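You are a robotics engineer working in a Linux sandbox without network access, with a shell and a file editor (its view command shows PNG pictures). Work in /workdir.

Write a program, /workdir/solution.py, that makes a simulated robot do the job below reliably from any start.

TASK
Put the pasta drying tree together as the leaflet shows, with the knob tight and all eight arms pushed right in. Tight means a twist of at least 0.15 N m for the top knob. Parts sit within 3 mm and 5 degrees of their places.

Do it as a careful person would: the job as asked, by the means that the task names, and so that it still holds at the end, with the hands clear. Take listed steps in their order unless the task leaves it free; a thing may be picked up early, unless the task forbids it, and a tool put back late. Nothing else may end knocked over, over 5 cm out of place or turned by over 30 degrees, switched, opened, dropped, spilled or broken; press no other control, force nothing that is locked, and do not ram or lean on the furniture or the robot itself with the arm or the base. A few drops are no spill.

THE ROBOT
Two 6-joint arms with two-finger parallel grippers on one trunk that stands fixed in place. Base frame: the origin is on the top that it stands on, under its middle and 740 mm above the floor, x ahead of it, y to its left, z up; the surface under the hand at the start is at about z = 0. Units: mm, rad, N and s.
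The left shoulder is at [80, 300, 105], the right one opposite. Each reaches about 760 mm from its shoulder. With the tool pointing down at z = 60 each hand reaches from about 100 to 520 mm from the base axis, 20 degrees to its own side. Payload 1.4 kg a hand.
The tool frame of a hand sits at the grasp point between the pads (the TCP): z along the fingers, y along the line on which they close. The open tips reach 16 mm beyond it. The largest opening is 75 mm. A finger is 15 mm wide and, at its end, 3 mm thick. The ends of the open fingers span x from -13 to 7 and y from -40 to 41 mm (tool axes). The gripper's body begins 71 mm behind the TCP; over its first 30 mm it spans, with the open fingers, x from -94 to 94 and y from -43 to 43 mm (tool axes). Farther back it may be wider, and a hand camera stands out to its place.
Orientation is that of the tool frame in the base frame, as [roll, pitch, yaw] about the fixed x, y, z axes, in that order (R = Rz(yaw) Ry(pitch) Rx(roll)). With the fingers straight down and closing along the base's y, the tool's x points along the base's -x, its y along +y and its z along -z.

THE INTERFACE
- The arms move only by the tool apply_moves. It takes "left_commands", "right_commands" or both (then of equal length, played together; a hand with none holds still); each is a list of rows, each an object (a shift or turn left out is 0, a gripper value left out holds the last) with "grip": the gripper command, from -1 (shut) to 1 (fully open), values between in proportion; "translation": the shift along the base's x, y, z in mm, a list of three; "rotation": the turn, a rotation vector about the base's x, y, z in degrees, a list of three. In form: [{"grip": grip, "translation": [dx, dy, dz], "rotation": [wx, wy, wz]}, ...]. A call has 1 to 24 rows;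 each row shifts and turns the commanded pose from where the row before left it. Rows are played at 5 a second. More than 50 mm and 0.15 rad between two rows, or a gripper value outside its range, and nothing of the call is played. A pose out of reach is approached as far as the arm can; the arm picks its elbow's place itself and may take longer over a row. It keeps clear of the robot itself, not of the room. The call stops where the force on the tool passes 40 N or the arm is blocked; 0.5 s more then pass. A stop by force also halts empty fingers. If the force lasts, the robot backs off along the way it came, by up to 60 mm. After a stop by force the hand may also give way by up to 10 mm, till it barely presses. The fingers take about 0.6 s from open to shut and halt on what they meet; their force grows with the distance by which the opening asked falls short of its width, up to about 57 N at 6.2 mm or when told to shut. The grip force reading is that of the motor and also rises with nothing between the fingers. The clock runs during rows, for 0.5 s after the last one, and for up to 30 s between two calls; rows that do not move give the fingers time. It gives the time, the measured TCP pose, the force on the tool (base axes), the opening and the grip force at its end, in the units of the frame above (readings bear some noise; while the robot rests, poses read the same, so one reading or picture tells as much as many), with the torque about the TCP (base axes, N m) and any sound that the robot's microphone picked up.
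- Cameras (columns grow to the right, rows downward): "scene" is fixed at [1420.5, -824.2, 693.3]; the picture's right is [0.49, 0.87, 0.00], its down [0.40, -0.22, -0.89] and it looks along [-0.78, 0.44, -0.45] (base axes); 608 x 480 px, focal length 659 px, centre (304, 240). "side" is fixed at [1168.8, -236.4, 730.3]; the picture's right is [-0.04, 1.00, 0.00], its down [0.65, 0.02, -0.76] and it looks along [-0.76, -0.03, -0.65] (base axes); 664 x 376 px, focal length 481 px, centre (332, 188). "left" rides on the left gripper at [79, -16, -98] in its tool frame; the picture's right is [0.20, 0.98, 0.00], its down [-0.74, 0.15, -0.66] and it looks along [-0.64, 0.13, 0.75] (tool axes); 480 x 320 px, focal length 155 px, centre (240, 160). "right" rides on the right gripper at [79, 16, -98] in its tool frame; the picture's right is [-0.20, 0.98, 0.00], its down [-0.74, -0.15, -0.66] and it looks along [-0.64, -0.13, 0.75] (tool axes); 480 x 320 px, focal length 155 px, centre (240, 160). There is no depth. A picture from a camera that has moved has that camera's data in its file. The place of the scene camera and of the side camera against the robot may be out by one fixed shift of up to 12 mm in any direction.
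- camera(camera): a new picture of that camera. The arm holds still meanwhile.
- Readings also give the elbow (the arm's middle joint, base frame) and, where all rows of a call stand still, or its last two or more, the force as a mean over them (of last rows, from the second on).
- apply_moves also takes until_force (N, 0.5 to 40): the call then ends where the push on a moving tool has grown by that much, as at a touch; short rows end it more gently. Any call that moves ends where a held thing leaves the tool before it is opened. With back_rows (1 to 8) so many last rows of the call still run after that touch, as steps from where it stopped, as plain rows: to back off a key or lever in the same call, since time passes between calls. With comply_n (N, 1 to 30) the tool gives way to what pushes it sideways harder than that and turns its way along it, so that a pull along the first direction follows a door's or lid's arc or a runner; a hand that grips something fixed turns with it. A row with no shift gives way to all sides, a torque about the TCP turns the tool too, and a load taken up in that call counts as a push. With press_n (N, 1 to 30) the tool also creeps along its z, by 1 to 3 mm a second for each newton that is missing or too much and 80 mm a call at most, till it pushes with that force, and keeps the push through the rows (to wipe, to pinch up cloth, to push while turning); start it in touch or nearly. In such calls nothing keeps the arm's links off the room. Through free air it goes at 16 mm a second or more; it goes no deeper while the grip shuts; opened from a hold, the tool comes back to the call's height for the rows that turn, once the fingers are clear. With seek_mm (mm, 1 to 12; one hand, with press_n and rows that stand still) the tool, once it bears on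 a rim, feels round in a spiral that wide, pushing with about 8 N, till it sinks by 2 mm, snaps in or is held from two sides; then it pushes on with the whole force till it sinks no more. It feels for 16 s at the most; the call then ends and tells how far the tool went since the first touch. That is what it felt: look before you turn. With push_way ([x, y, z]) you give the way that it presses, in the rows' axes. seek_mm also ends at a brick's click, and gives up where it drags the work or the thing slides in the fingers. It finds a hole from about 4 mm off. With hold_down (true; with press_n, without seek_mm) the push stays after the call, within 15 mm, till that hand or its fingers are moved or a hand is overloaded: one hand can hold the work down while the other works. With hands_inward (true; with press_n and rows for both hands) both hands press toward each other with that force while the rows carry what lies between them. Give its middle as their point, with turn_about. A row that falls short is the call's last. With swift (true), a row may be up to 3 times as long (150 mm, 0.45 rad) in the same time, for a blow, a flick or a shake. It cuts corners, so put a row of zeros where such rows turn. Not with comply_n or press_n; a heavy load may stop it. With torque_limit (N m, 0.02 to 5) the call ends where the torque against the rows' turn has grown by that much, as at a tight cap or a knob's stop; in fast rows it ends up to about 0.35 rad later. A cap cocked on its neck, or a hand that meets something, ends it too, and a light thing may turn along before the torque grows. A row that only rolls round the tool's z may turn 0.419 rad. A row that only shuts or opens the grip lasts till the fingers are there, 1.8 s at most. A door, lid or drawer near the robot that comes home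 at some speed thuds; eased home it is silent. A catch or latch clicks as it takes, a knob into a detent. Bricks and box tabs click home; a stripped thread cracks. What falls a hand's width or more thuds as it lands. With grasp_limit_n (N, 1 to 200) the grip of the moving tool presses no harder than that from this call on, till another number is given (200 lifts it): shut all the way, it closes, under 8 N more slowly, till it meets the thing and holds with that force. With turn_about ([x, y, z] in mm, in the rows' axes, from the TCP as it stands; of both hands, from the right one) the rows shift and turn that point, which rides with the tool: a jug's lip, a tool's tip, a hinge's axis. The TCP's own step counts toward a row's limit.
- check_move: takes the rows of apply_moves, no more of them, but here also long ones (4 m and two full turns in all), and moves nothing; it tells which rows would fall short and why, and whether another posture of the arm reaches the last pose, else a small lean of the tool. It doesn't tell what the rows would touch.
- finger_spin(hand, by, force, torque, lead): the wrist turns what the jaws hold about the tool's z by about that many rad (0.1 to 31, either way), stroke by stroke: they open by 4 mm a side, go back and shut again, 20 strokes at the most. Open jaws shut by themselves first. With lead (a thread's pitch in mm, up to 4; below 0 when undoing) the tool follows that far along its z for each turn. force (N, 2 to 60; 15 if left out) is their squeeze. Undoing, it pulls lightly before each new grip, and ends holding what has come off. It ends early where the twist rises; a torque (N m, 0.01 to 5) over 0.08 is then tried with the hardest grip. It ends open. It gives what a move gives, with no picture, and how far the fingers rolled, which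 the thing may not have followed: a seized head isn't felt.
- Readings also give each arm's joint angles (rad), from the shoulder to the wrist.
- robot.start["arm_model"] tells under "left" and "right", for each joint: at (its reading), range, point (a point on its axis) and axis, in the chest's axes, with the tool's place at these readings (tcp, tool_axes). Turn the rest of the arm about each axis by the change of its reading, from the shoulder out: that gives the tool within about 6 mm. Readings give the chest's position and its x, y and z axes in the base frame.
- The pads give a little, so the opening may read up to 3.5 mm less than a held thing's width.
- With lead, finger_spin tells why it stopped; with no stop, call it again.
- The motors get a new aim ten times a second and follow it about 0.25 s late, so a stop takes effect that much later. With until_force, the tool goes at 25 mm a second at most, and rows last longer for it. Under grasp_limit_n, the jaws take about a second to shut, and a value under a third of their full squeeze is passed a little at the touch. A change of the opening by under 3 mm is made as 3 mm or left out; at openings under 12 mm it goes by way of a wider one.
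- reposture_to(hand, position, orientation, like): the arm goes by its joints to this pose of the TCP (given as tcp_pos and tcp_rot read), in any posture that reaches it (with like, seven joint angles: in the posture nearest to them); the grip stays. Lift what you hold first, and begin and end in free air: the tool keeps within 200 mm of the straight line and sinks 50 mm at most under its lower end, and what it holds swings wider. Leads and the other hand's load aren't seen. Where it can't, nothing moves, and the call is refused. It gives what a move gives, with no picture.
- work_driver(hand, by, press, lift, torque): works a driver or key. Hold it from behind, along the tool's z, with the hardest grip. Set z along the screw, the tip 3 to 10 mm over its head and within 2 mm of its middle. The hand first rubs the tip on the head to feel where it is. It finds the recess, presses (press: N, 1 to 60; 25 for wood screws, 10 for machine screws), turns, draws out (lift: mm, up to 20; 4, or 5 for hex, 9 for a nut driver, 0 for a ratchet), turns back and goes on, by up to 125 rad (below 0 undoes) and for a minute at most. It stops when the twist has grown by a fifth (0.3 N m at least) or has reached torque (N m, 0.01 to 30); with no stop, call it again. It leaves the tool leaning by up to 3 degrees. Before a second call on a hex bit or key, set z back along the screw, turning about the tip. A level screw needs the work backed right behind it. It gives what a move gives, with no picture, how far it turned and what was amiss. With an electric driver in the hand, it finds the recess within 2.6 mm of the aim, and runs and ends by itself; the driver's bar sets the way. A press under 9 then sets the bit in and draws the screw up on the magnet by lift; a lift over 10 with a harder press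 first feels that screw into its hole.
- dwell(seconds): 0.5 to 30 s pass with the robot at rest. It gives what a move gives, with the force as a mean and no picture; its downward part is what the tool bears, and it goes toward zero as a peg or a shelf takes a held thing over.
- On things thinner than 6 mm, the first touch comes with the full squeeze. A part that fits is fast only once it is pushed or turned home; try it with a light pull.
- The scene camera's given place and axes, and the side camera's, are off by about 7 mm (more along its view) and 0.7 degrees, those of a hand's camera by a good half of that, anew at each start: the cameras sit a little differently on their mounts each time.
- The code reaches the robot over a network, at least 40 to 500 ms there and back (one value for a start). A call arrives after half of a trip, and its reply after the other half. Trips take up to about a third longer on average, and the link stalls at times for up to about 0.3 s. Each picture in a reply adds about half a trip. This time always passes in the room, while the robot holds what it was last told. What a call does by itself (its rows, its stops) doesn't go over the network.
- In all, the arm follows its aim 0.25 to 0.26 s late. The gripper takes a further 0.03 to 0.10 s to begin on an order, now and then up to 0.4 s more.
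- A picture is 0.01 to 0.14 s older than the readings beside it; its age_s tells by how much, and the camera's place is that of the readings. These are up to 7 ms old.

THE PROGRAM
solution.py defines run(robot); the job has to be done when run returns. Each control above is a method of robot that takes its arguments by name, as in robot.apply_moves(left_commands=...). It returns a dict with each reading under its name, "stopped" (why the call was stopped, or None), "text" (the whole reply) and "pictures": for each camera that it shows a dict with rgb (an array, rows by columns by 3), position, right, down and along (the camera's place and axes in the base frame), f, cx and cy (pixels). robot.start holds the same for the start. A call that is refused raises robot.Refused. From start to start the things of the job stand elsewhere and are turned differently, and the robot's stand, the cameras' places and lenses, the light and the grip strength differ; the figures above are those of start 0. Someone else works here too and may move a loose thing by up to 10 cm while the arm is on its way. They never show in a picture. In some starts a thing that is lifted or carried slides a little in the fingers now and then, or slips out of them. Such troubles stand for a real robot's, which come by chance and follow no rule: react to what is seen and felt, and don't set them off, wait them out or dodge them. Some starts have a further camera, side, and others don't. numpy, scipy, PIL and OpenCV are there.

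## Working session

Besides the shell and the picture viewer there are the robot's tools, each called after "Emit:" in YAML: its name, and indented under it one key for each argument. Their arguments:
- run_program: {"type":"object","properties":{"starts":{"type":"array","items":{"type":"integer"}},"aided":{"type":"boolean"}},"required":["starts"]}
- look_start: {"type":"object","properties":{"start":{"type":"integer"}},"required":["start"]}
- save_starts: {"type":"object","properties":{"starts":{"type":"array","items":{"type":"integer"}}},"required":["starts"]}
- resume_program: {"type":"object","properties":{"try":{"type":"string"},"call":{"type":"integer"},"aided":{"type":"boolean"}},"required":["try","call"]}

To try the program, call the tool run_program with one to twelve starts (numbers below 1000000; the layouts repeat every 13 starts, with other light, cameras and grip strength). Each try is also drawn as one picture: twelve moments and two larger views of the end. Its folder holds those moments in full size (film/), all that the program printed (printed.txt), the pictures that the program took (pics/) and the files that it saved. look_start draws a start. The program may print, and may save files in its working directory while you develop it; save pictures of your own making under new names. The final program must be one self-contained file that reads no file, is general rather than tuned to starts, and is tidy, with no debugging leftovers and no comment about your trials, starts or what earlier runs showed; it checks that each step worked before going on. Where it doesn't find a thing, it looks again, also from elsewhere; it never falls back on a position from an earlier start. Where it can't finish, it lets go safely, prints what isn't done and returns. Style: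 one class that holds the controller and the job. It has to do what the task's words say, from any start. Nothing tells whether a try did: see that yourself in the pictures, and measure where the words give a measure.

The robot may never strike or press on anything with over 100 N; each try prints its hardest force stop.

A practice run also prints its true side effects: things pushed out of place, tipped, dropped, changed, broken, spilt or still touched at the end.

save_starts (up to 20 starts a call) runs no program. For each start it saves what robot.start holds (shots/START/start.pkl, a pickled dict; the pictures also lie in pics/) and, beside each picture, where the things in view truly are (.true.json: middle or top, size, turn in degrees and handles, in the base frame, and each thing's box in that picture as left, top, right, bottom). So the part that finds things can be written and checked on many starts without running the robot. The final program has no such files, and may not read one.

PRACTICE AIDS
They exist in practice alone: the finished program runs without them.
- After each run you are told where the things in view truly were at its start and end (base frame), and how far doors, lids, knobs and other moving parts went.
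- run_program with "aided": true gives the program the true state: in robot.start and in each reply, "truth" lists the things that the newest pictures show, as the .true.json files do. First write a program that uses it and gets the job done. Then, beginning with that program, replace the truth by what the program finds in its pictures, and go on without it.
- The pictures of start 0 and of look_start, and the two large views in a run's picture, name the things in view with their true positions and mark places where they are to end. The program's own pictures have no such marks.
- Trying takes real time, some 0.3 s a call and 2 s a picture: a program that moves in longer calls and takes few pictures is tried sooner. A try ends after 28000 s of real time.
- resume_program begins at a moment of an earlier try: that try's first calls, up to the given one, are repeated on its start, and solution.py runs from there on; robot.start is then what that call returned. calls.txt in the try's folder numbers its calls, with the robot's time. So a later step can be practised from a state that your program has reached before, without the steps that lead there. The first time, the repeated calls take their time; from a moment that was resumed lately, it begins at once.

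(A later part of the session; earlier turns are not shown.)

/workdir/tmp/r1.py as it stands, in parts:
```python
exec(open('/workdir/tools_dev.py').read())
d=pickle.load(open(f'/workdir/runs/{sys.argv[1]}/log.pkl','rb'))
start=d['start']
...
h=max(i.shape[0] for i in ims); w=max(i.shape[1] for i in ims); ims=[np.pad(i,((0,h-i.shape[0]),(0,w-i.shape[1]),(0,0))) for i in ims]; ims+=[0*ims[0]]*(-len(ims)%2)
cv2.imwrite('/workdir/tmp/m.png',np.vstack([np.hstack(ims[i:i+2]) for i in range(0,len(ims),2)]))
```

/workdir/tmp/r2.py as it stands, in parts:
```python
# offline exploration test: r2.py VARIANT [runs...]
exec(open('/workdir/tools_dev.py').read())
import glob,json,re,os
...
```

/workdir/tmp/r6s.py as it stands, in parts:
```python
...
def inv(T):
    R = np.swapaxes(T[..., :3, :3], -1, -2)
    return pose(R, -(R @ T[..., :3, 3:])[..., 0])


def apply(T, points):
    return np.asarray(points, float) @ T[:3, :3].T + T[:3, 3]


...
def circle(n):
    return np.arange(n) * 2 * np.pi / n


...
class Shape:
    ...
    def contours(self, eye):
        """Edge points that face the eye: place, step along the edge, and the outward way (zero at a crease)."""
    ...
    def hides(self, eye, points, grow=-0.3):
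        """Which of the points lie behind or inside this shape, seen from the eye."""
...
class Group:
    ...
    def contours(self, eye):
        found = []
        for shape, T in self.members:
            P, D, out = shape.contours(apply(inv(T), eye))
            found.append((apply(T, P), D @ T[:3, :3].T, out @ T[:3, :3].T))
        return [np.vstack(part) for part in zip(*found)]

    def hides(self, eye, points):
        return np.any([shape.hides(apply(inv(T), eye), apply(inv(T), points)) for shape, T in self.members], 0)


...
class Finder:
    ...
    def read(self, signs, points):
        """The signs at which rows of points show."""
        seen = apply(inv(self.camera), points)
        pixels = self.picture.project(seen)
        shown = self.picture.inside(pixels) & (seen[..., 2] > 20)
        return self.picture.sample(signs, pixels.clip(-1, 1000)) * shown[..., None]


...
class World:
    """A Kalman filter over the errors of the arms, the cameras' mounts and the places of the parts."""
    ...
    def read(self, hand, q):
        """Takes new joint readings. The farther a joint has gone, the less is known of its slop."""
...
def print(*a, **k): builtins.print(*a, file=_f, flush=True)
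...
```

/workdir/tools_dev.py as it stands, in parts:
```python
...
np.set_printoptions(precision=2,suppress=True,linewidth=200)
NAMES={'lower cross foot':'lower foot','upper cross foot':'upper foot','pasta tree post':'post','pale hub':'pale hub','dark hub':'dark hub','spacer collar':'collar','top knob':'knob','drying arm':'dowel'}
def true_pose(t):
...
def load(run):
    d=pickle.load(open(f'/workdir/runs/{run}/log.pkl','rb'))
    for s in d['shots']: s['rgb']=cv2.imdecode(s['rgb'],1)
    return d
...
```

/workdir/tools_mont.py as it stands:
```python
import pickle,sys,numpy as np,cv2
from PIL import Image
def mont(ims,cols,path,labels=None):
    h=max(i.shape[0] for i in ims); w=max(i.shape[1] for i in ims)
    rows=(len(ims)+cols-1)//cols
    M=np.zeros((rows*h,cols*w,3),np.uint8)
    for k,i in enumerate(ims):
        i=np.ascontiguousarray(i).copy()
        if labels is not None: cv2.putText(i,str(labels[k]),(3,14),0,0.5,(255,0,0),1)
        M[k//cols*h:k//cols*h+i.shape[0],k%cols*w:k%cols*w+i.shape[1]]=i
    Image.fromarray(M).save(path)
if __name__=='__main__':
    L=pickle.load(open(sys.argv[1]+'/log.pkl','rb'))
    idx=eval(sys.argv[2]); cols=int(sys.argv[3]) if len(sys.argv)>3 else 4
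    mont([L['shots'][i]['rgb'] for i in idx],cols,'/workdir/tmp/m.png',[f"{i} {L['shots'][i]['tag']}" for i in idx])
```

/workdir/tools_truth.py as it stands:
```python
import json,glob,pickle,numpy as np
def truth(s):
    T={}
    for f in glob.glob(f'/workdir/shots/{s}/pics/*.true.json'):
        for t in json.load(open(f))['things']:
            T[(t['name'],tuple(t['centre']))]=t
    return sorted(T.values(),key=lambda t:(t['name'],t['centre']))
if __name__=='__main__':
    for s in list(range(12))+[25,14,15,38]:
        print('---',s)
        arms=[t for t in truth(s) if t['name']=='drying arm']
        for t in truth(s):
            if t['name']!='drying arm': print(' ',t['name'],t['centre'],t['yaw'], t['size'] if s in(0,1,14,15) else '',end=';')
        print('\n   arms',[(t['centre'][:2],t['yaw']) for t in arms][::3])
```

```bash
cd /workdir && cat > tmp/shc.py <<'E'
# shc.py RUN shot... : crop round the held dowel & hub with overlay
exec(open('/workdir/tools_dev.py').read())
d=pickle.load(open(f'/workdir/runs/{sys.argv[1]}/log.pkl','rb'))
W=World(d['start'],np.random.default_rng(0)); SH={b.name:b.shape for b in W.bodies if b.shape}
import os; ims=[]
for i in map(int,sys.argv[2:]):
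    s=d['shots'][i-1]; raw=cv2.imdecode(s['rgb'],1)
    ds=[T for name,T,seen,fit in s['parts'] if name=='dowel' and T[2,3]>150]; hub=[T for name,T,*_ in s['parts'] if name=='pale hub'][0]
    pts=np.vstack([apply(T,np.array([[0,0,-85],[0,0,85.]])) for T in ds[-1:]]+[apply(hub,np.array([[0,0,0.],[0,0,80]]))])
    c=apply(inv(s['camera']),pts); u=np.array([s['cx'],s['cy']])+s['f']*c[:,:2]/np.maximum(c[:,2:],20)
    u=np.clip(u,0,[480,320]); mid=(u.min(0)+u.max(0))/2; half=max((u.max(0)-u.min(0))*[.5,.75])+25; K=320/half
    M=np.array([[K,0,320-K*mid[0]],[0,K,213-K*mid[1]]]); im=cv2.warpAffine(raw,M,(640,426),flags=cv2.INTER_CUBIC)
    for name,T,seen,fit in s.get('parts',()):
        sh=SH[name]
        if not len(sh.edges) or os.environ.get('RAW'): continue
        X=inv(s['camera'])@T; eye=inv(X)[:3,3]; P=sh.contours(eye)[0]; P=P[~sh.hides(eye,P)][::2]; c=apply(X,P); c=c[c[:,2]>20]
        for u in (np.array([s['cx'],s['cy']])+s['f']*c[:,:2]/c[:,2:]-.5)*K+M[:,2]:
            if abs(u).max()<3000: cv2.circle(im,tuple(int(round(x)) for x in u),0,(0,0,255) if seen else (255,0,0),-1)
    print(i,s['cam'],[(n,fit) for n,T,seen,fit in s['parts'] if n=='dowel' and T[2,3]>150])
    cv2.putText(im,'%d %s'%(i,s['cam']),(4,16),0,.55,(0,255,255),2); ims.append(im)
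ims+=[0*ims[0]]*(len(ims)%2)
cv2.imwrite('/workdir/tmp/m.png',np.vstack([np.hstack(ims[i:i+2]) for i in range(0,len(ims),2)]))
E
./py tmp/shc.py 045_start76 161 162 167 168 177 178
```

```text
161 left [('dowel', (np.float64(0.86), 250))]
162 right [('dowel', (np.float64(0.94), 231))]
167 left [('dowel', (np.float64(0.95), 210))]
168 right [('dowel', (np.float64(1.0), 178))]
177 left [('dowel', (np.float64(0.87), 212))]
178 right [('dowel', (np.float64(0.99), 181))]
```

View /workdir/tmp/m.png

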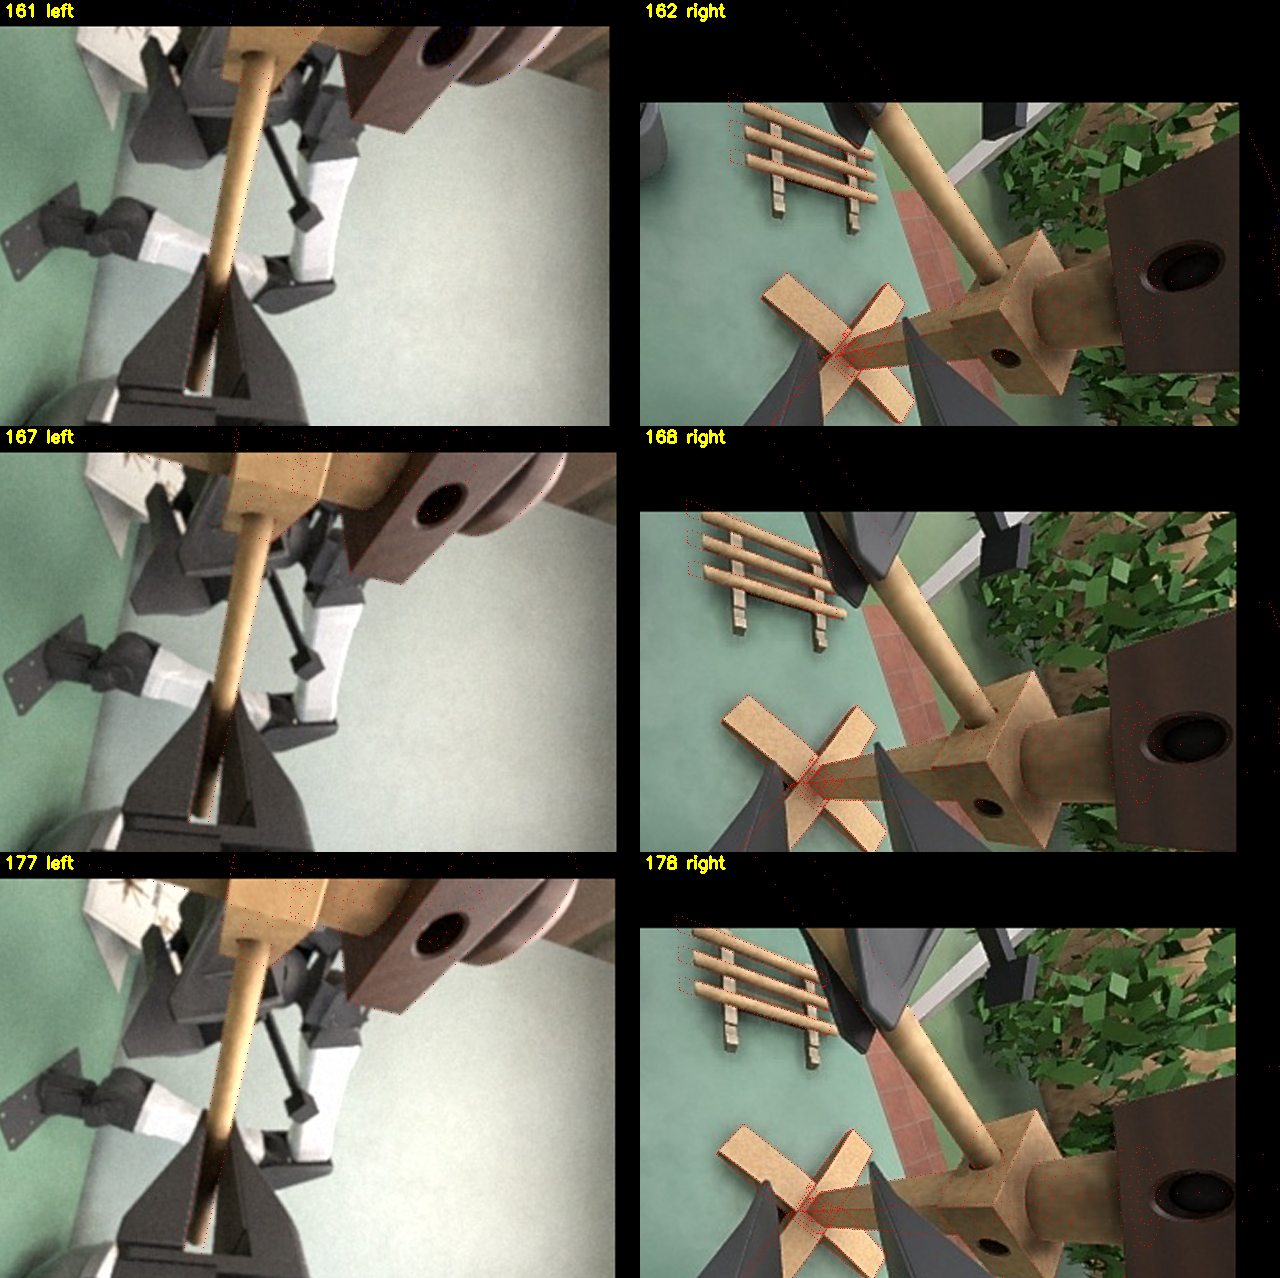

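```bash
cd /workdir && K=1.35 C=2 ./py tmp/sh.py 045_start76 154 155 156 157 158 159 >/dev/null; cp tmp/m.png tmp/m1.png; ./py tmp/shc.py 045_start80 199 201 202 203 204 205; cat src/world.py
```

```text
199 right [('dowel', None), ('dowel', None)]
201 right [('dowel', (np.float64(0.93), 80)), ('dowel', None), ('dowel', (np.float64(0.93), 229))]
202 left [('dowel', (np.float64(0.99), 206)), ('dowel', None), ('dowel', (np.float64(0.89), 275))]
203 right [('dowel', (np.float64(0.92), 109)), ('dowel', None), ('dowel', (np.float64(0.94), 232))]
204 left [('dowel', (np.float64(0.99), 212)), ('dowel', None), ('dowel', (np.float64(0.8), 330))]
205 right [('dowel', (np.float64(0.88), 110)), ('dowel', None), ('dowel', (np.float64(0.94), 237))]


# ---------------------------------------------------------------- what is known of the world

class Body:
    """A part or a camera. Its pose is held relative to its parent: the table (None), a hand or another body."""

    def __init__(self, name, shape, T, parent, state):
        self.name, self.shape, self.pose, self.parent, self.state = name, shape, T, parent, state
        self.play = np.zeros((6, 6))
        self.found = self.fitted = self.strayed = self.haunts = False
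        self.misses = 0

    @property
    def known(self):
        return self.found and self.misses < 2

    def stack(self):
        """The body and those that it rests on."""
        return [self] + (self.parent.stack() if isinstance(self.parent, Body) else [])

    def root(self):
        return self.stack()[-1]


class World:
    """A Kalman filter over the errors of the arms, the cameras' mounts and the places of the parts."""

    # An arm's errors: its mount, and for each joint an offset, flex, play and an unforeseeable rest; link lengths.
    MOUNT, OFFSET, FLEX, PLAY, SLOP, LENGTHS = (slice(6 * i, 6 * i + 6) for i in range(6))
    SLOP_SIGMA = np.array([0.12, 0.08, 0.08, 0.12, 0.15, 0.2]) * DEG
    ARM_SIGMA = np.r_[sigmas(2.5, 0.25), np.array([1, 1.5, 1.5, 2, 2, 2]) * DEG, np.full(6, 1e-4 * DEG),
                      np.full(6, 0.15 * DEG), SLOP_SIGMA, np.full(6, 0.7)]

    def __init__(self, start, rng):
        self.rng = rng
        self.cov = np.diag(np.tile(self.ARM_SIGMA, 2) ** 2)
        stand = np.vstack([np.vstack([adjoint(pose(p=-BASE[hand])), np.zeros((30, 6))]) for hand in HANDS])
        self.cov += stand @ np.diag(sigmas(2, (0.8, 0.8, 0.1)) ** 2) @ stand.T
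        self.errors = {hand: np.zeros(36) for hand in HANDS}
        self.joints = {hand: ik(hand, read_pose(start, hand)) for hand in HANDS}
        self.opening = {hand: start[hand + '_gripper_width'] for hand in HANDS}
        self.bodies, self.cameras, self.mounts, self.hints = [], {}, {}, {}
        self.table_tones, self.calibrations = {}, dict.fromkeys(HANDS, 0)
        for name, shot in sorted(start['pictures'].items(), key=lambda item: item[0] in HANDS):
            T = Picture(shot).pose
            if name in HANDS:
                self.mounts[name] = inv(read_pose(start, name)) @ T
                self.cameras[name] = self.add(name, None, self.mounts[name], sigmas((2.7, 2.7, 4.5), 0.3), name)
            else:
                self.cameras[name] = self.add(name, None, T, sigmas((8, 8, 12), 0.6))
        self.part = {name: self.add(name, shape) for name, shape in (
            ('lower foot', foot_shape(False)), ('upper foot', foot_shape(True)), ('post', post_shape()),
            ('pale hub', hub_shape('pale', 0)), ('collar', collar_shape()),
            ('dark hub', hub_shape('dark', np.pi / 4)), ('knob', knob_shape()))}
        dowel, racks = dowel_shape(), [self.add('rack', rack_shape()) for _ in range(2)]
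        self.dowels = [self.add('dowel', dowel, shift(x, 0, 18) @ rx(np.pi / 2), sigmas((0.5, 0.3, 1.5), 0.3), rack)
                       for rack in racks for x in (-48, -16, 16, 48)]

    def add(self, name, shape, T=np.eye(4), sigma=np.zeros(6), parent=None):
        body = Body(name, shape, T, parent, slice(len(self.cov), len(self.cov) + 6))
        self.cov = np.pad(self.cov, (0, 6))
        self.cov[body.state, body.state] = body.play = scatter(sigma)
        self.bodies.append(body)
        return body

    @property
    def parts(self):
        """The things whose place is known."""
        return [body for body in self.bodies if body.root().found]

    @staticmethod
    def arm_state(hand):
        return slice(0, 36) if hand == 'left' else slice(36, 72)

    def mount(self, hand):
        """The move by which an arm's base is off."""
        base = pose(p=BASE[hand])
        return base @ twist(self.errors[hand][self.MOUNT]) @ inv(base)

    def arm(self, hand, q):
        """The tool's true pose at these readings, and how it moves with each of the arm's errors."""
        e, load = self.errors[hand], weight_torques(chain(hand, q))
        lean = np.tanh(load / 50)
        links = LINKS.copy()
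        stretched = ((1, 0), (2, 0), (2, 2), (3, 0), (3, 2), (4, 2))
        links[tuple(zip(*stretched))] += e[self.LENGTHS]
        base, mount = pose(p=BASE[hand]), self.mount(hand)
        bent = q + e[self.OFFSET] + e[self.FLEX] * load + e[self.PLAY] * lean + e[self.SLOP]
        frames = [mount @ F for F in chain(hand, bent, links)]
        turns = screws(frames)
        slides = np.array([np.r_[frames[i - 1][:3, axis], 0, 0, 0] for i, axis in stretched]).T
        return frames[-1], np.hstack([adjoint(mount @ base), turns, turns * load, turns * lean, turns, slides])

    def readings_for(self, hand, T):
        """The joint readings at which the tool truly has this pose."""
        q = wanted = ik(hand, T)
        for _ in range(3):
            q = q + wanted - ik(hand, self.arm(hand, q)[0])
        return q

    def rough_readings(self, hand, tools):
        """The same for many poses at once, allowing only for the largest errors."""
        return ik(hand, inv(self.mount(hand)) @ tools) - self.errors[hand][self.OFFSET]

    def place(self, thing):
        """The pose of a body or a hand in the base frame."""
        if thing is None:
            return np.eye(4)
        if thing in HANDS:
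            return self.arm(thing, self.joints[thing])[0]
        return self.place(thing.parent) @ thing.pose

    def sway(self, thing):
        """The small move, in the base frame, that each error in the state gives a body or a hand."""
        if isinstance(thing, Body):
            J = self.sway(thing.parent)
            J[:, thing.state] = adjoint(self.place(thing))
            return J
        J = np.zeros((6, len(self.cov)))
        if thing:
            J[:, self.arm_state(thing)] = self.arm(thing, self.joints[thing])[1]
        return J

    def relative(self, body, to):
        """How the errors move a body against another thing, in the body's own frame."""
        return adjoint(inv(self.place(body))) @ (self.sway(body) - self.sway(to))

    def doubt(self, body, to=None):
        H = self.relative(body, to)
        return H @ self.cov @ H.T

    def read(self, hand, q):
        """Takes new joint readings. The farther a joint has gone, the less is known of its slop."""
        change = np.abs(q - self.joints[hand])
        kept = np.exp(-change / 0.3 - 0.25 * np.tanh(change / (0.4 * DEG)))
        rows = np.arange(72)[self.arm_state(hand)][self.SLOP]
        self.errors[hand][self.SLOP] *= kept
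        self.cov[rows] *= kept[:, None]
        self.cov[:, rows] *= kept
        self.cov[rows, rows] += self.SLOP_SIGMA ** 2 * (1 - kept ** 2)
        self.joints[hand] = q

    def hear(self, reply):
        """Takes both arms' readings from a reply of the robot."""
        for hand in HANDS:
            self.read(hand, ik(hand, read_pose(reply, hand)))
            self.opening[hand] = reply[hand + '_gripper_width']

    def loosen(self, body, sigma, frame=None):
        """Allows for an unknown move of a body, in its own axes or about another frame."""
        about = np.eye(4) if frame is None else inv(self.place(body)) @ frame
        self.cov[body.state, body.state] += scatter(sigma, about)

    def jog(self, body, scale=1.0):
        """Allows for a nudge, by which a body and those that it rests on have moved within their play."""
        for link in body.stack():
            self.cov[link.state, link.state] += link.play * (scale if link is body.root() else min(scale, 1.5)) ** 2

    def hold(self, body, hand):
        """Lets a body move with a hand from now on. A hub's broad faces can slide on the pads, but hardly tilt."""
        H, tilt = self.relative(body, hand), 0.15 if 'hub' in body.name else 0.4
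        body.pose, body.parent = inv(self.place(hand)) @ self.place(body), hand
        self.cov[body.state] = H @ self.cov
        self.cov[:, body.state] = self.cov @ H.T
        body.play = scatter(sigmas((1, 0.1, 1), (tilt, 1.5, tilt)), inv(body.pose))
        body.found, body.fitted = True, False

    def reset(self, body, parent, T, sigma, play):
        """Forgets where a body was and puts it at a pose relative to a parent."""
        body.pose, body.parent, body.play, body.found, body.misses = T, parent, play, True, 0
        self.cov[body.state] = 0
        self.cov[:, body.state] = 0
        self.loosen(body, sigma)

    def lay(self, body, T, sigma):
        """Takes a body to lie on the table at about this pose."""
        level, body.haunts = pose(p=apply(T, body.shape.middle)), False
        self.reset(body, None, T, sigmas(0.2, 0.1), scatter(sigmas((1, 1, 0), (0, 0, 0.7)), inv(T) @ level))
        self.loosen(body, sigma, level)

    def lose(self, body):
        """Gives up a body's place, and so that of all that rests on it. If it rested on another, it may still be
        there, and stays an obstacle until it is found."""
        body.haunts = isinstance(body.parent, Body)
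        self.reset(body, None, self.place(body), np.zeros(6), body.play)
        body.found, body.fitted, body.strayed = False, False, True

    def correct(self, H, information, pull):
        """A Kalman step for a measurement of H times the errors, in information form."""
        spread = self.cov @ H.T
        gain = spread @ np.linalg.inv(np.eye(len(H)) + information @ H @ spread)
        step = gain @ pull
        self.cov -= gain @ information @ spread.T
        self.cov = (self.cov + self.cov.T) / 2
        for hand in HANDS:
            self.errors[hand] += step[self.arm_state(hand)]
        for body in self.bodies:
            body.pose = body.pose @ twist(step[body.state])

    def constrain(self, body, to, frame, wanted, sigma):
        """Takes it as known that a frame on a body has the wanted pose, in the axes with a finite sigma."""
        T = self.place(body) @ frame
        information = np.diag(1 / sigma ** 2)
        self.correct(adjoint(inv(frame)) @ self.relative(body, to), information, information @ untwist(inv(T) @ wanted))

    def arm_balls(self, hand):
        return arm_balls(chain(hand, ik(hand, self.place(hand))), hand_balls(hand, self.opening[hand]))

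    def screen(self, name, without=(), camera=None):
        """A test of which points in a camera's frame are hidden from it by the robot or by parts."""
        arms = [hand for hand in HANDS if camera is None or hand != name]
        camera = self.place(self.cameras[name]) if camera is None else camera
        eye, fingers = camera[:3, 3], 2 * len(FINGER_BALLS)
        covers = [(part.shape, inv(self.place(part)), -0.3) for part in self.parts if part not in without]
        covers += [(fingers_shape(round(self.opening[hand], 1)),
                    self.cameras[hand].pose @ inv(camera) if hand == name else inv(self.place(hand)),
                    1.2 if hand == name else 2.5) for hand in HANDS if hand not in without]
        balls = np.vstack([STAND_BALLS] + [np.column_stack(self.arm_balls(hand))[fingers:] for hand in arms])
        centres, radii = balls[:, :3], balls[:, 3]
        apart = norm(centres - eye) > radii + 25

        def hidden(points):
            points = apply(camera, points)
            mask = (to_segment(centres[apart], eye, points) < radii[apart]).any(1)
            for shape, back, grow in covers:
                mask[~mask] = shape.hides(apply(back, eye), apply(back, points[~mask]), grow)
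            return mask
        return hidden

    def shows(self, hand, tool, points):
        """The share of the points that a hand's camera would have in view, or in front of it, from a tool pose."""
        camera = tool @ self.cameras[hand].pose
        seen = apply(inv(camera), points)
        within = (np.abs(seen[:, 0]) < 1.35 * seen[:, 2]) & (np.abs(seen[:, 1]) < 0.93 * seen[:, 2])
        return np.mean(within & ~self.screen(hand, camera=camera)(seen - 24 * unit(seen)))

    def covered(self, name, picture):
        """The pixels in which the robot sees itself."""
        return picture.covered(self.screen(name, self.parts), 4)

    def develop(self, name, shot):
        """Makes a picture ready for matching, and takes the arm's readings from it. Until a camera has had a good
        look at the table, the least red tone just in front of the robot is taken for the table's."""
        picture = Picture(shot)
        if name in HANDS:
            self.read(name, ik(name, picture.pose @ inv(self.mounts[name])))
        count, tones = self.table_tones.get(name, (1000, (-0.19, -0.17, 4.8)))
        if count < 15000:
            near = norm(picture.on_plane(self.place(self.cameras[name])) - [170, -170]) < 270
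            shown = picture.tones[near & ~self.covered(name, picture) & (picture.tones[..., 2] > 3.7)]
            table = shown[shown[:, 0] < np.percentile(shown[:, 0], 25) + 0.05] if len(shown) else shown
            if len(table) > count:
                self.table_tones[name] = count, tones = len(table), np.median(table, 0)
        picture.classify(tones)
        return picture

    def recall(self, records):
        """Goes through kept pictures, with the arms as they were then. Gives each one developed, and its camera."""
        for name, shot, reply in records:
            self.hear(reply)
            yield name, self.develop(name, shot)

    def take(self, H, fit, X, floor):
        """Corrects the filter by a fit, allowing for errors that all its edges have in common."""
        view = adjoint(inv(X))
        distance = norm(X[:3, 3])
        common = np.diag(floor ** 2) + view @ np.diag(sigmas((0, 0, 0.003 * distance), 0.04) ** 2) @ view.T
        soften = np.linalg.inv(np.eye(6) + fit[2] @ common)
        self.correct(H, soften @ fit[2], soften @ fit[3])

    def see_fingers(self, hand, picture):
        """Learns how a hand's camera sits from where it shows the fingers."""
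        camera = self.cameras[hand]
        H, X = -adjoint(inv(self.place(hand))) @ (self.sway(camera) - self.sway(hand)), inv(camera.pose)
        fit = match(picture, fingers_shape(round(self.opening[hand], 1)), X, H @ self.cov @ H.T,
                    self.screen(hand, [hand]), self.rng)
        if fit and fit[1] > 0.7:
            self.take(H, fit, X, sigmas(1.2, 0.6))
            self.calibrations[hand] += 1

    def together(self, parts):
        """The shape of some parts as they lie, in the first one's frame."""
        back = inv(self.place(parts[0]))
        return Group([(part.shape, back @ self.place(part)) for part in parts]) if parts[1:] else parts[0].shape

    def family(self, root):
        """A body and all that rests on it."""
        return [root] + [body for body in self.bodies if root in body.stack()[1:]]

    def see_parts(self, name, picture, parts, share=0.6, length=20, floor=sigmas(0.15, 0.15)):
        """Matches parts as one, and takes the fit if that share of their edges is found. Gives the share found,
        or None if too little is in view."""
        camera, T = self.cameras[name], self.place(parts[0])
        X = inv(self.place(camera)) @ T
        H = adjoint(inv(T)) @ (np.mean([self.sway(part) for part in parts], 0) - self.sway(camera))
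        fit = match(picture, self.together(parts), X, H @ self.cov @ H.T + scatter(sigmas(0.2, 0.2)),
                    self.screen(name, parts), self.rng)
        self.fits[parts[0] if len(parts) < 2 or parts[0].name == 'rack' and floor[0] < 1 else self.cameras[name]] = fit and (round(fit[1], 2), round(fit[4])) #D
        if not fit or fit[4] < max(length, 45 * (fit[1] <= share)):
            return None
        if fit[1] > share:
            self.take(H, fit, X, floor)
        return fit[1]

    def see(self, name, picture):
        """Corrects the filter by all that a picture shows, the clearest things first. Gives the parts seen."""
        if name in HANDS and self.calibrations[name] < 3 and self.opening[name] > 70:
            self.see_fingers(name, picture)
        camera = self.cameras[name]
        back = inv(self.place(camera))

        def rank(part):
            seen = apply(back @ self.place(part), part.shape.edges[::9, 0])
            shown = (seen[:, 2] > 20) & picture.inside(picture.project(seen))
            return np.sum(shown / np.maximum(norm(seen), 80) ** 2) * (0.1 if part.name == 'dowel' else 1)

        def blur(part):
            H = adjoint(shift(*-part.shape.middle))[:3] @ self.relative(part, camera)
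            distance = norm(apply(back @ self.place(part), part.shape.middle))
            return picture.f * np.sqrt(np.trace(H @ self.cov @ H.T)) / distance
        self.fits, self.events = {}, [] #D
        ranks = {part: rank(part) for part in self.parts}
        shown = sorted((part for part in ranks if ranks[part] > 0), key=ranks.get, reverse=True)
        lying = [part for part in shown if part.root().parent is None]
        unsure = min(map(blur, lying), default=0)
        if unsure > 1.2 and (self.see_parts(name, picture, lying, 0.5, 150, sigmas(2, 0.5)) or 0) <= 0.5 and unsure > 5:
            return set()
        self.unsure = unsure #D
        racks = list(dict.fromkeys(part.parent for part in lying if part.root().name == 'rack'))
        groups = [self.family(rack) for rack in racks]
        groups = [[part] for part in shown if part.name != 'dowel'] + groups + [[p] for p in shown if p.name == 'dowel']
        shares = {group[0]: self.see_parts(name, picture, group) for group in groups}
        for group in groups:
            part = group[0]
            if shares[part] is not None and shares[part] <= 0.6 and part.parent not in racks:
                cov = self.cov.copy()
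                was, first = self.place(part), self.fits[part] #D
                self.jog(part, 4)
                if (self.see_parts(name, picture, group, 0.75, 50 + 40 * len(group)) or 0) > 0.75:
                    shares[part] = 1
                    self.events.append(('nudged', part.name, first, self.fits[part], untwist(inv(was) @ self.place(part)) * U)) #D
                else:
                    self.cov = cov
            if shares[part] is not None:
                part.misses = 0 if shares[part] > 0.6 else part.misses + (shares[part] < 0.45)
        self.discover(name, picture)
        return {part for part in shares if (shares[part] or 0) > 0.6}

    def finder(self, name, picture, sought):
        camera, J = self.cameras[name], self.sway(self.cameras[name])
        return Finder(picture, self.place(camera), J @ self.cov @ J.T, self.screen(name, sought))

    def discover(self, name, picture):
        """Looks for what isn't found, or is missed at its place, among the patches that nothing known explains."""
        roots = [body for body in self.bodies if body.shape and body.parent is None]
        sought = [body for body in roots if not body.known]
        if not sought:
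            return
        camera = self.cameras[name]
        unsure = [part for root in sought for part in self.family(root)]
        finder = partial(self.finder, name, picture, unsure)
        kinds = {'dowel': self.dowels[0].shape,
                 **{body.name: self.together(self.family(body)) for body in roots + sought[::-1]}}
        self.hints[name] = []
        for outline, tone in list(finder().patches([(p.shape, self.place(p)) for p in self.parts if p not in unsure])):
            kind, T, fit = finder().identify(outline, tone, kinds, self.rng) or (None, None, None)
            body = next((body for body in sought if body.name == kind), None)
            if body:
                self.events.append(('found', kind, round(fit[1], 2), body.found, apply(T, kinds[kind].middle))) #D
                self.lay(body, T, Finder.ANYWHERE)
                self.take(self.relative(body, camera), fit, inv(self.place(camera)) @ T, sigmas(0.5, 0.5))
                sought.remove(body)
            else:
                self.hints[name].append(finder().ground(centroid(outline), 15))
```

View /workdir/tmp/m1.png

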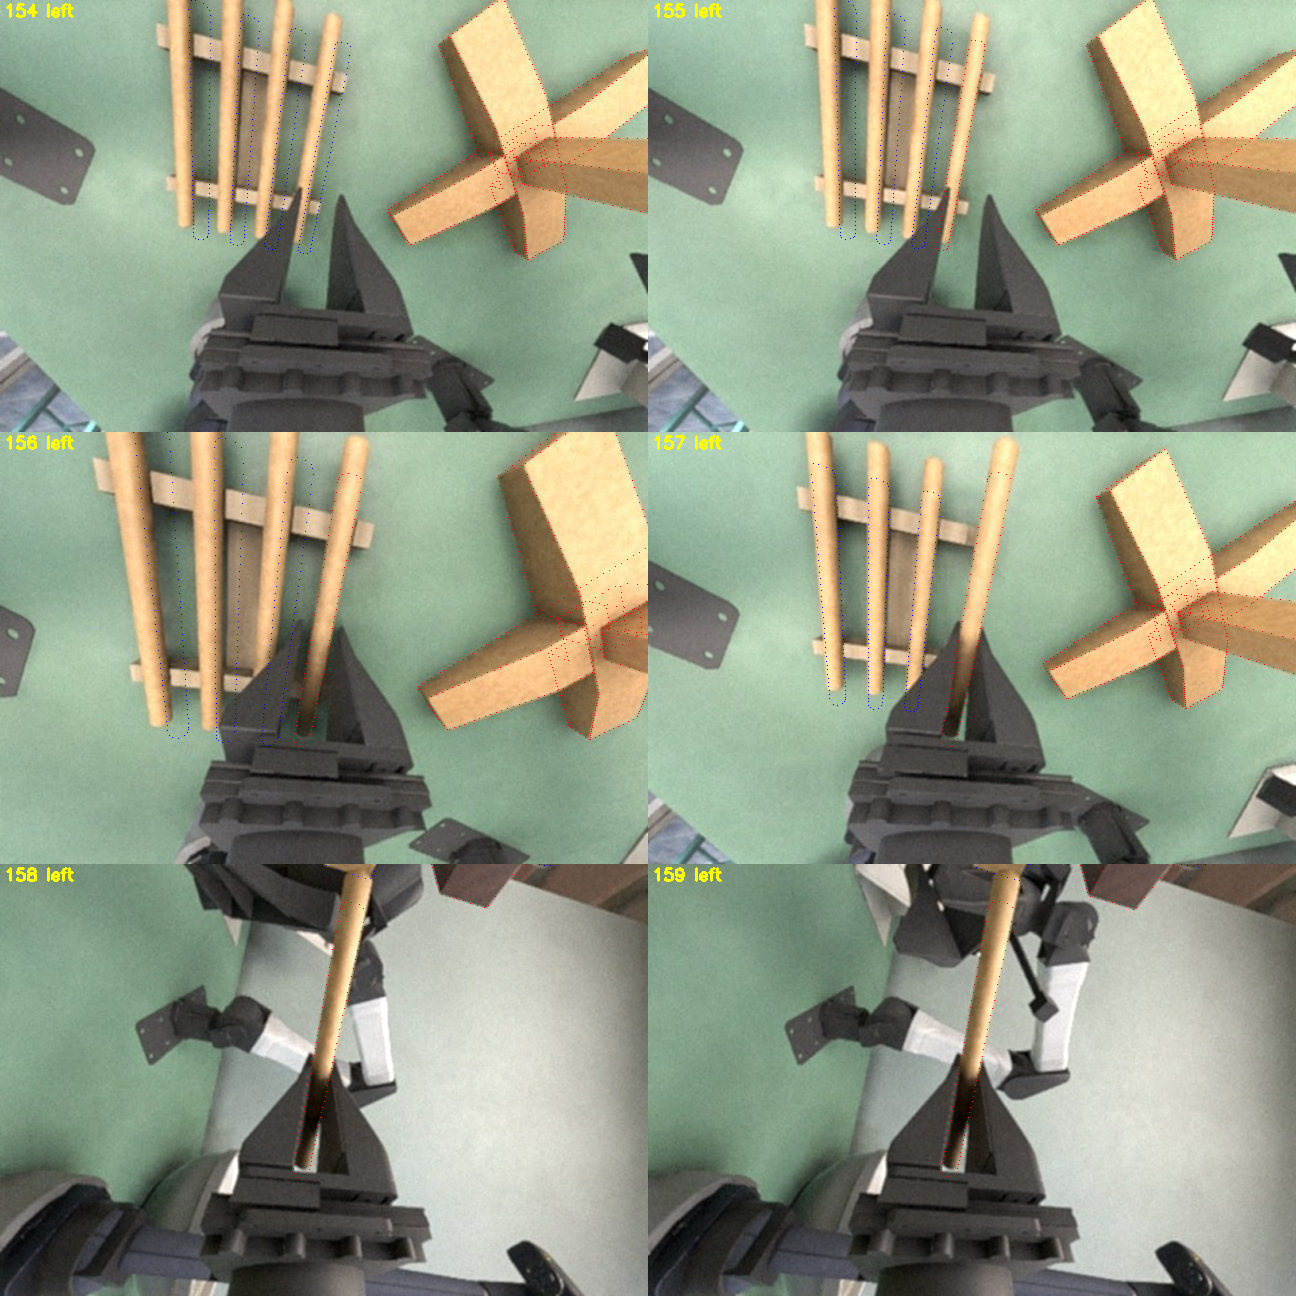

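View /workdir/tmp/m.png

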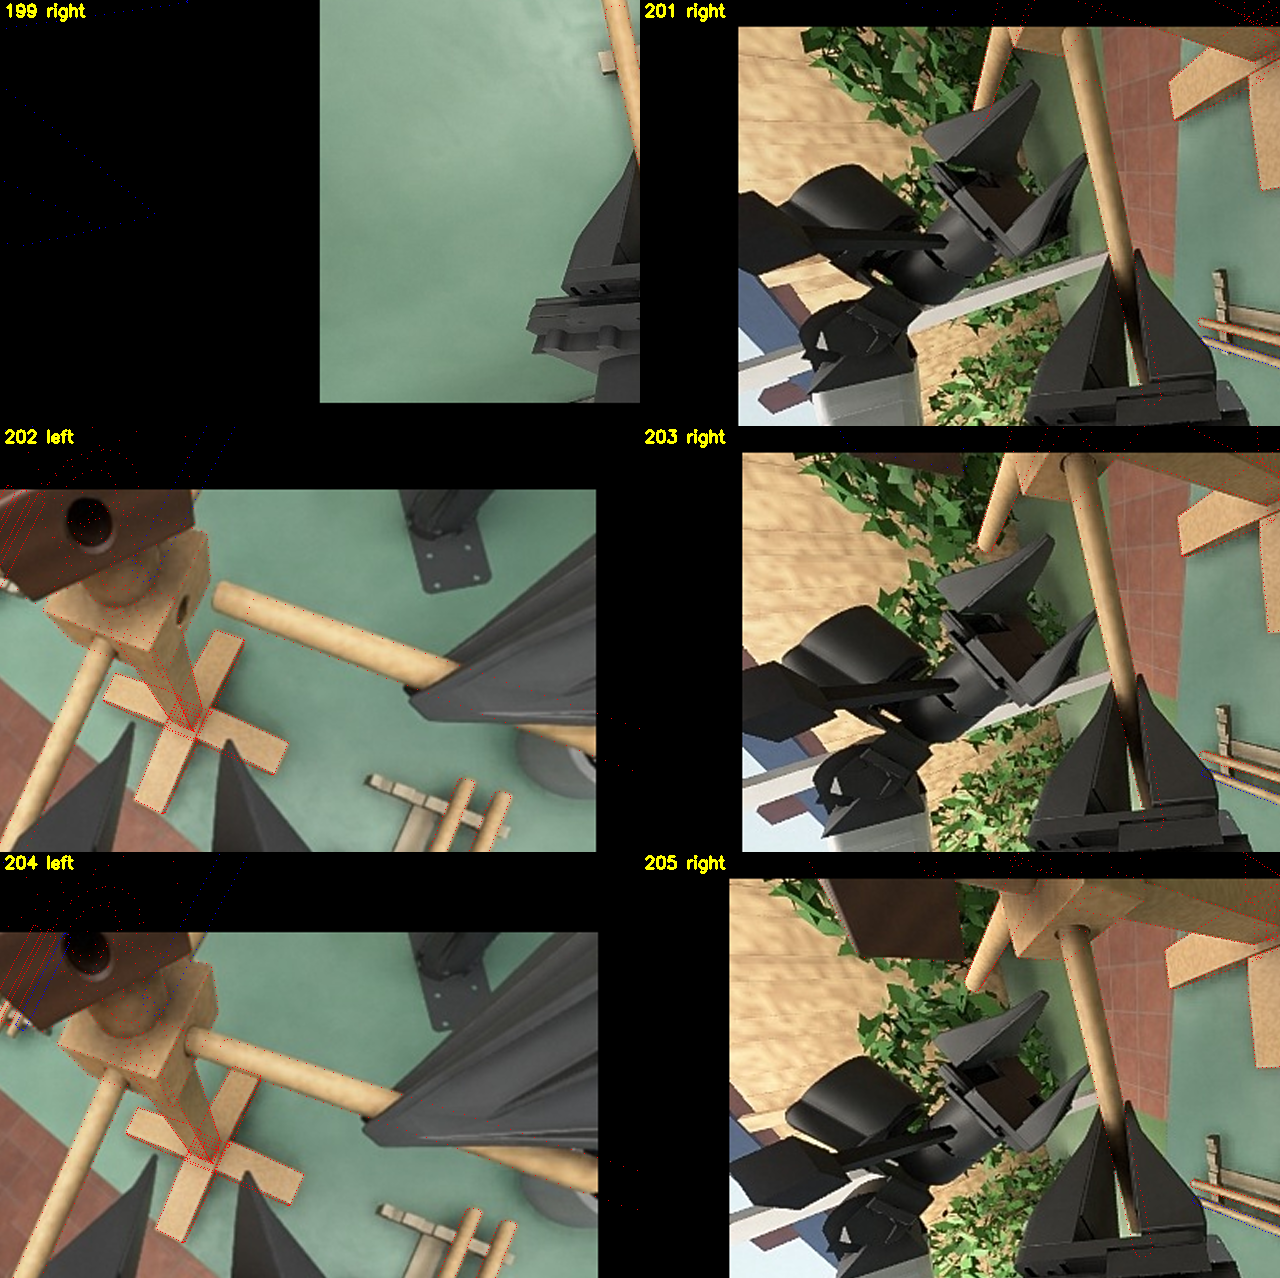

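```bash
cd /workdir && cat src/picture.py; grep -n "def dowel_shape" -A32 src/shapes.py
```

```text
# ---------------------------------------------------------------- pictures

def ramp(value, zero, one):
    return np.clip((value - zero) / (one - zero), 0, 1)


class Picture:
    """A camera picture with its pinhole model; the pose has x right, y down and z along the view."""

    WAYS = 8

    def __init__(self, shot):
        self.image = cv2.GaussianBlur(np.asarray(shot['rgb'], np.float32), (0, 0), 0.6)
        self.f = shot['f']
        self.centre = np.array([shot['cx'] - 0.5, shot['cy'] - 0.5])
        self.size = np.array(self.image.shape[1::-1])
        u, _, vt = np.linalg.svd(np.stack([shot['right'], shot['down'], shot['along']], 1))
        self.pose = pose(u @ vt, shot['position'])
        red, green, blue = np.log(self.image + 4).transpose(2, 0, 1)
        self.tones = np.stack([red - green, blue - green, green], -1)
        self.gain = 1 / np.clip(cv2.blur(self.image.mean(2), (5, 5)) / 80, 0.35, 1)
        across, down = (cv2.Sobel(self.image, cv2.CV_32F, i, 1 - i) * self.gain[..., None] / 8 for i in (1, 0))
        xx, xy, yy = (np.sum(a * b, 2) for a, b in ((across, across), (across, down), (down, down)))
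        steps = [np.sqrt(np.abs(np.cos(a) ** 2 * xx + np.sin(2 * a) * xy + np.sin(a) ** 2 * yy), dtype=np.float32)
                 for a in circle(self.WAYS) / 2]
        self.edges = np.array([cv2.GaussianBlur(ramp(step - steps[i - self.WAYS // 2], 1.0, 9.0), (0, 0), 1.0)
                               for i, step in enumerate(steps)])
        self.colours = {}

    def classify(self, table):
        """Tells wood, table and robot apart, given the table's tones in this camera. What is burnt out to white may
        be pale wood."""
        red, blue, light = (self.tones - np.float32(table)).transpose(2, 0, 1)
        burnt = ramp(self.image[..., 0], 238, 248)
        wood = np.maximum(burnt * ramp(blue, 0.09, 0.03), ramp(red - 0.7 * blue, 0.2, 0.34) * ramp(red, 0.1, 0.2))
        self.colours = {'wood': wood, 'pale': np.maximum(burnt, wood * ramp(light, -2.6, -2.1)),
                        'dark': np.maximum(wood * ramp(light, 0.2, -0.1), ramp(light, -0.9, -1.3)),
                        'robot': ramp(light, 0.0, -0.4) * ramp(red, 0.42, 0.32),
                        'table': ramp(np.hypot(red, 0.8 * blue), 0.11, 0.07) * ramp(light, -1.3, -1.0)}

    def project(self, points):
        return self.centre + self.f * points[..., :2] / np.maximum(points[..., 2:], 1e-3)

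    def inside(self, pixels, border=2):
        return np.all((pixels >= border) & (pixels <= self.size - 1 - border), -1)

    def sample(self, image, pixels):
        pixels = np.ascontiguousarray(pixels, np.float32)
        return cv2.remap(image, pixels, None, cv2.INTER_LINEAR, borderMode=cv2.BORDER_REPLICATE)

    def covered(self, hidden, step):
        """The pixels behind which points are hidden, tried in steps of some pixels."""
        coarse = np.stack(np.meshgrid(*[np.arange(0, n, step) for n in self.size]), -1)
        rays = unit(np.concatenate([coarse - self.centre, np.full(coarse.shape[:2] + (1,), self.f)], -1))
        mask = hidden(3000 * rays.reshape(-1, 3)).reshape(coarse.shape[:2])
        return cv2.resize(np.uint8(mask), None, fx=step, fy=step)[:self.size[1], :self.size[0]] > 0

    def on_plane(self, camera, height=0.0):
        """Where each pixel's ray meets a level plane; far away if it doesn't."""
        flat = (np.stack(np.meshgrid(*map(np.arange, self.size)), -1) - self.centre) / self.f
        rays = flat @ camera[:3, :2].T + camera[:3, 2]
        return camera[:2, 3] + rays[..., :2] * (camera[2, 3] - height) / np.maximum(-rays[..., 2:], 1e-3)


class Outline:
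    """The edges that a shape shows in a picture, and their fit to that picture."""

    def __init__(self, picture, shape, X, hidden):
        """X is the shape's pose in the camera's frame; hidden tells which points there other things cover."""
        self.picture, self.shape = picture, shape
        eye = inv(X)[:3, 3]
        P, D, out = shape.contours(eye)
        seen = apply(X, P)
        pixels = picture.project(seen)
        length = norm(picture.project(apply(X, P + D)) - pixels)
        keep = np.flatnonzero((seen[:, 2] > 20) & picture.inside(pixels, 4) & (length > 0.05))
        spacing = max(1.5, length[keep].sum() / 260)
        keep = keep[np.diff(np.cumsum(length[keep]) // spacing, prepend=-1) > 0]
        keep = keep[~shape.hides(eye, P[keep])]
        keep = keep[~hidden(seen[keep])]
        self.points, self.steps, self.outward = P[keep], D[keep], out[keep]
        self.lengths = np.maximum(length[keep], spacing)
        self.outer = self.outward.any(1)
        self.length = self.lengths.sum()

    def at(self, X):
        """Pixels, outward normals, and how the pixels follow a small move of the shape."""
        picture, seen = self.picture, apply(X, self.points)
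        pixels = picture.project(seen)
        lens = np.concatenate([np.tile(picture.f * np.eye(2), (len(seen), 1, 1)),
                               (picture.centre - pixels)[..., None]], 2) @ X[:3, :3] / seen[:, 2, None, None]
        normals = unit(np.einsum('nij,nj->ni', lens, self.steps))[:, ::-1] * [1, -1]
        normals[np.einsum('ni,nij,nj->n', normals, lens, self.outward) < 0] *= -1
        return pixels, normals, np.concatenate([lens, np.cross(self.points[:, None], lens)], 2)

    def spread(self, X, cov):
        """The ways in which the pose is unsure (columns, one sigma each), and the pixels that each amounts to."""
        _, normals, flow = self.at(X)
        rows = np.einsum('ni,nij->nj', normals, flow)
        root = np.linalg.cholesky(cov + 1e-12 * np.eye(6))
        sizes, ways = np.linalg.eigh(root.T @ rows.T @ rows @ root / len(rows))
        return root @ ways, np.sqrt(sizes.clip(0))

    def guesses(self, X, cov, rng):
        """The few poses within the uncertainty at which the outline lies best on edges."""
        ways, sizes = self.spread(X, cov)
        if sizes[-1] < 0.7:
            return [X]
        picture, some = self.picture, slice(None, None, 1 + len(self.points) // 70)
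        pixels, normals, flow = (a[some] for a in self.at(X))
        draws = 1.3 * rng.standard_normal((int(min(9000, 3 * np.prod(1 + 3 * sizes))), 6)) * (sizes > 0.35)
        draws[0] = 0
        shifted = pixels + (draws @ (flow @ ways).reshape(-1, 6).T).reshape(len(draws), -1, 2)
        u, v = np.clip(np.rint(shifted).astype(np.int32), 0, picture.size - 1).transpose(2, 0, 1)
        way = np.rint(np.arctan2(normals[:, 1], normals[:, 0]) / np.pi * picture.WAYS).astype(int) % picture.WAYS
        colour = picture.sample(picture.colours[self.shape.colour], shifted - 1.5 * normals * self.outer[some, None])
        score = np.mean((0.25 + picture.edges[way, v, u]) * colour, 1) - 0.004 * np.sum(draws ** 2, 1)
        found = []
        for _ in range(3):
            best = draws[score.argmax()]
            found.append(X @ twist(ways @ best))
            score[norm((draws - best) * sizes) < 2.5] = -1
            if score.max() < 0:
                break
        return found

    def offsets(self, pixels, normals, reach):
        """How far along its normal each point finds an edge, and how clear that edge is."""
        picture, along = self.picture, np.arange(-reach - 1, reach + 1.1, 0.5)
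        profile = picture.sample(picture.image, pixels[:, None] + along[:, None] * normals[:, None])
        step = norm(profile[:, 2:] - profile[:, :-2]) * picture.sample(picture.gain, pixels[:, None])
        peaks = (step[:, 1:-1] >= step[:, :-2]) & (step[:, 1:-1] > step[:, 2:])
        score = np.minimum(step[:, 1:-1], 30) * peaks * np.exp(-0.5 * (along[2:-2] / reach) ** 2)
        i, j = np.arange(len(score)), score.argmax(1)
        a, b, c = step[i, j], step[i, j + 1], step[i, j + 2]
        offset = along[j + 2] + np.clip(0.25 * (a - c) / np.minimum(a - 2 * b + c, -1e-6), -0.5, 0.5)
        inner = pixels + (offset - np.outer((1.5, 3), self.outer))[..., None] * normals
        colour = picture.sample(picture.colours[self.shape.colour], inner).max(0)
        return offset, ramp(score[i, j], 4, 14) * ramp(colour, 0.1, 0.5)

    def refine(self, X, prior, cov, reaches):
        """Draws the pose onto the edges. Gives it, the share of edges found, and what they tell of prior's error."""
        stiffness = np.linalg.inv(cov + 1e-12 * np.eye(6))
        for reach in reaches:
            pixels, normals, flow = self.at(X)
            offset, clear = self.offsets(pixels, normals, reach)
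            rows, so_far, x = np.einsum('ni,nij->nj', normals, flow), untwist(inv(prior) @ X), np.zeros(6)
            for _ in range(3):
                weight = clear * np.minimum(self.lengths, 3) / (1 + ((offset - rows @ x) * 2.5 / reach) ** 2) ** 2
                information, pull = rows.T @ (rows * weight[:, None]), rows.T @ (weight * offset)
                x = np.linalg.solve(information + stiffness, pull - stiffness @ so_far)
            X = X @ twist(x)
        worth = self.lengths * np.where(self.outer, 1, 0.35)
        share = np.sum(worth * ramp(clear, 0, 0.5) * ramp(np.abs(offset - rows @ x), 1.2, 0.6)) / worth.sum()
        return X, share, information, information @ so_far + pull


def match(picture, shape, X, cov, hidden, rng, outline=None):
    """Fits a shape whose pose in the camera's frame is about X. Gives what refine gives and the edges' length."""
    outline = outline or Outline(picture, shape, X, hidden)
    if outline.length < 20:
        return None
    fits = [outline.refine(guess, X, cov, (3, 2)) for guess in outline.guesses(X, cov, rng)]
    best = max(fits, key=lambda fit: fit[1])[0]
    if gap(best, X)[0] > 0.7 or gap(best, X)[1] > DEG:
        outline = Outline(picture, shape, best, hidden)
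    return (*outline.refine(best, X, cov, (2, 1.5, 1.5)), outline.length) if outline.length >= 20 else None
241:def dowel_shape():
242-    s = Shape('pale', 0.12, np.vstack([rz(circle(24)), rx(np.pi) @ rz(circle(24))]))
243-    s.turned([(5, -85), (6, -83), (6, 83), (5, 85)])
244-    s.pinch(12, [((0, 0, z), abs(z) / 25) for z in (-25, 0, 25)], depths=(0, -4, -8, -12))
245-    s.rests = SIDES[1:2]
246-    return s.finish()
247-
248-
249-def rack_shape():
250-    """The rest that four dowels lie on, side by side along x."""
251-    s = Shape('pale')
252-    for lo, hi in (((-64, -56, 0), (64, -44, 17)), ((-64, 44, 0), (64, 56, 17)), ((-12, -44, 0), (12, 44, 5))):
253-        s.solid(lo, hi)
254-        s.block(lo, hi)
255-    return s.finish()
256-
257-
258-@lru_cache(maxsize=8)
259-def fingers_shape(opening):
260-    """Both fingers in the tool's frame. Only their silhouettes are matched."""
261-    s = Shape('robot')
262-    s.creases = False
263-    sections = ((-5.8, 8.1, 1.5, 14), (-27.3, 9.1, 6, -15.3), (-45.8, 10.4, 16.7, -44), (-62, 11, 24, -66))
264-    for side in (1, -1):
265-        ends = np.array([[(x0, 0, z), (x1, 0, z), (x1, y, z), (x0, y, z)] for x0, x1, y, z in sections])
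266-        ends = (ends + [0, opening / 2, 0]) * [1, side, 1]
267-        for a, b in zip(ends[:2], ends[1:]):
268-            faces = side * np.cross(np.roll(b, -1, 0) - b, a - b)
269-            for i in range(4):
270-                s.edge(a[i], b[i], faces[i - 1], faces[i])
271-        for a, b in ((ends[0] + 2 * EZ, ends[1]), (ends[1], ends[3])):
272-            s.solids.append(ConvexHull(np.vstack([a, b])).equations * [1, 1, 1, -1])
273-    s.solid((-85, -55, -100), (12, 55, -52))
```

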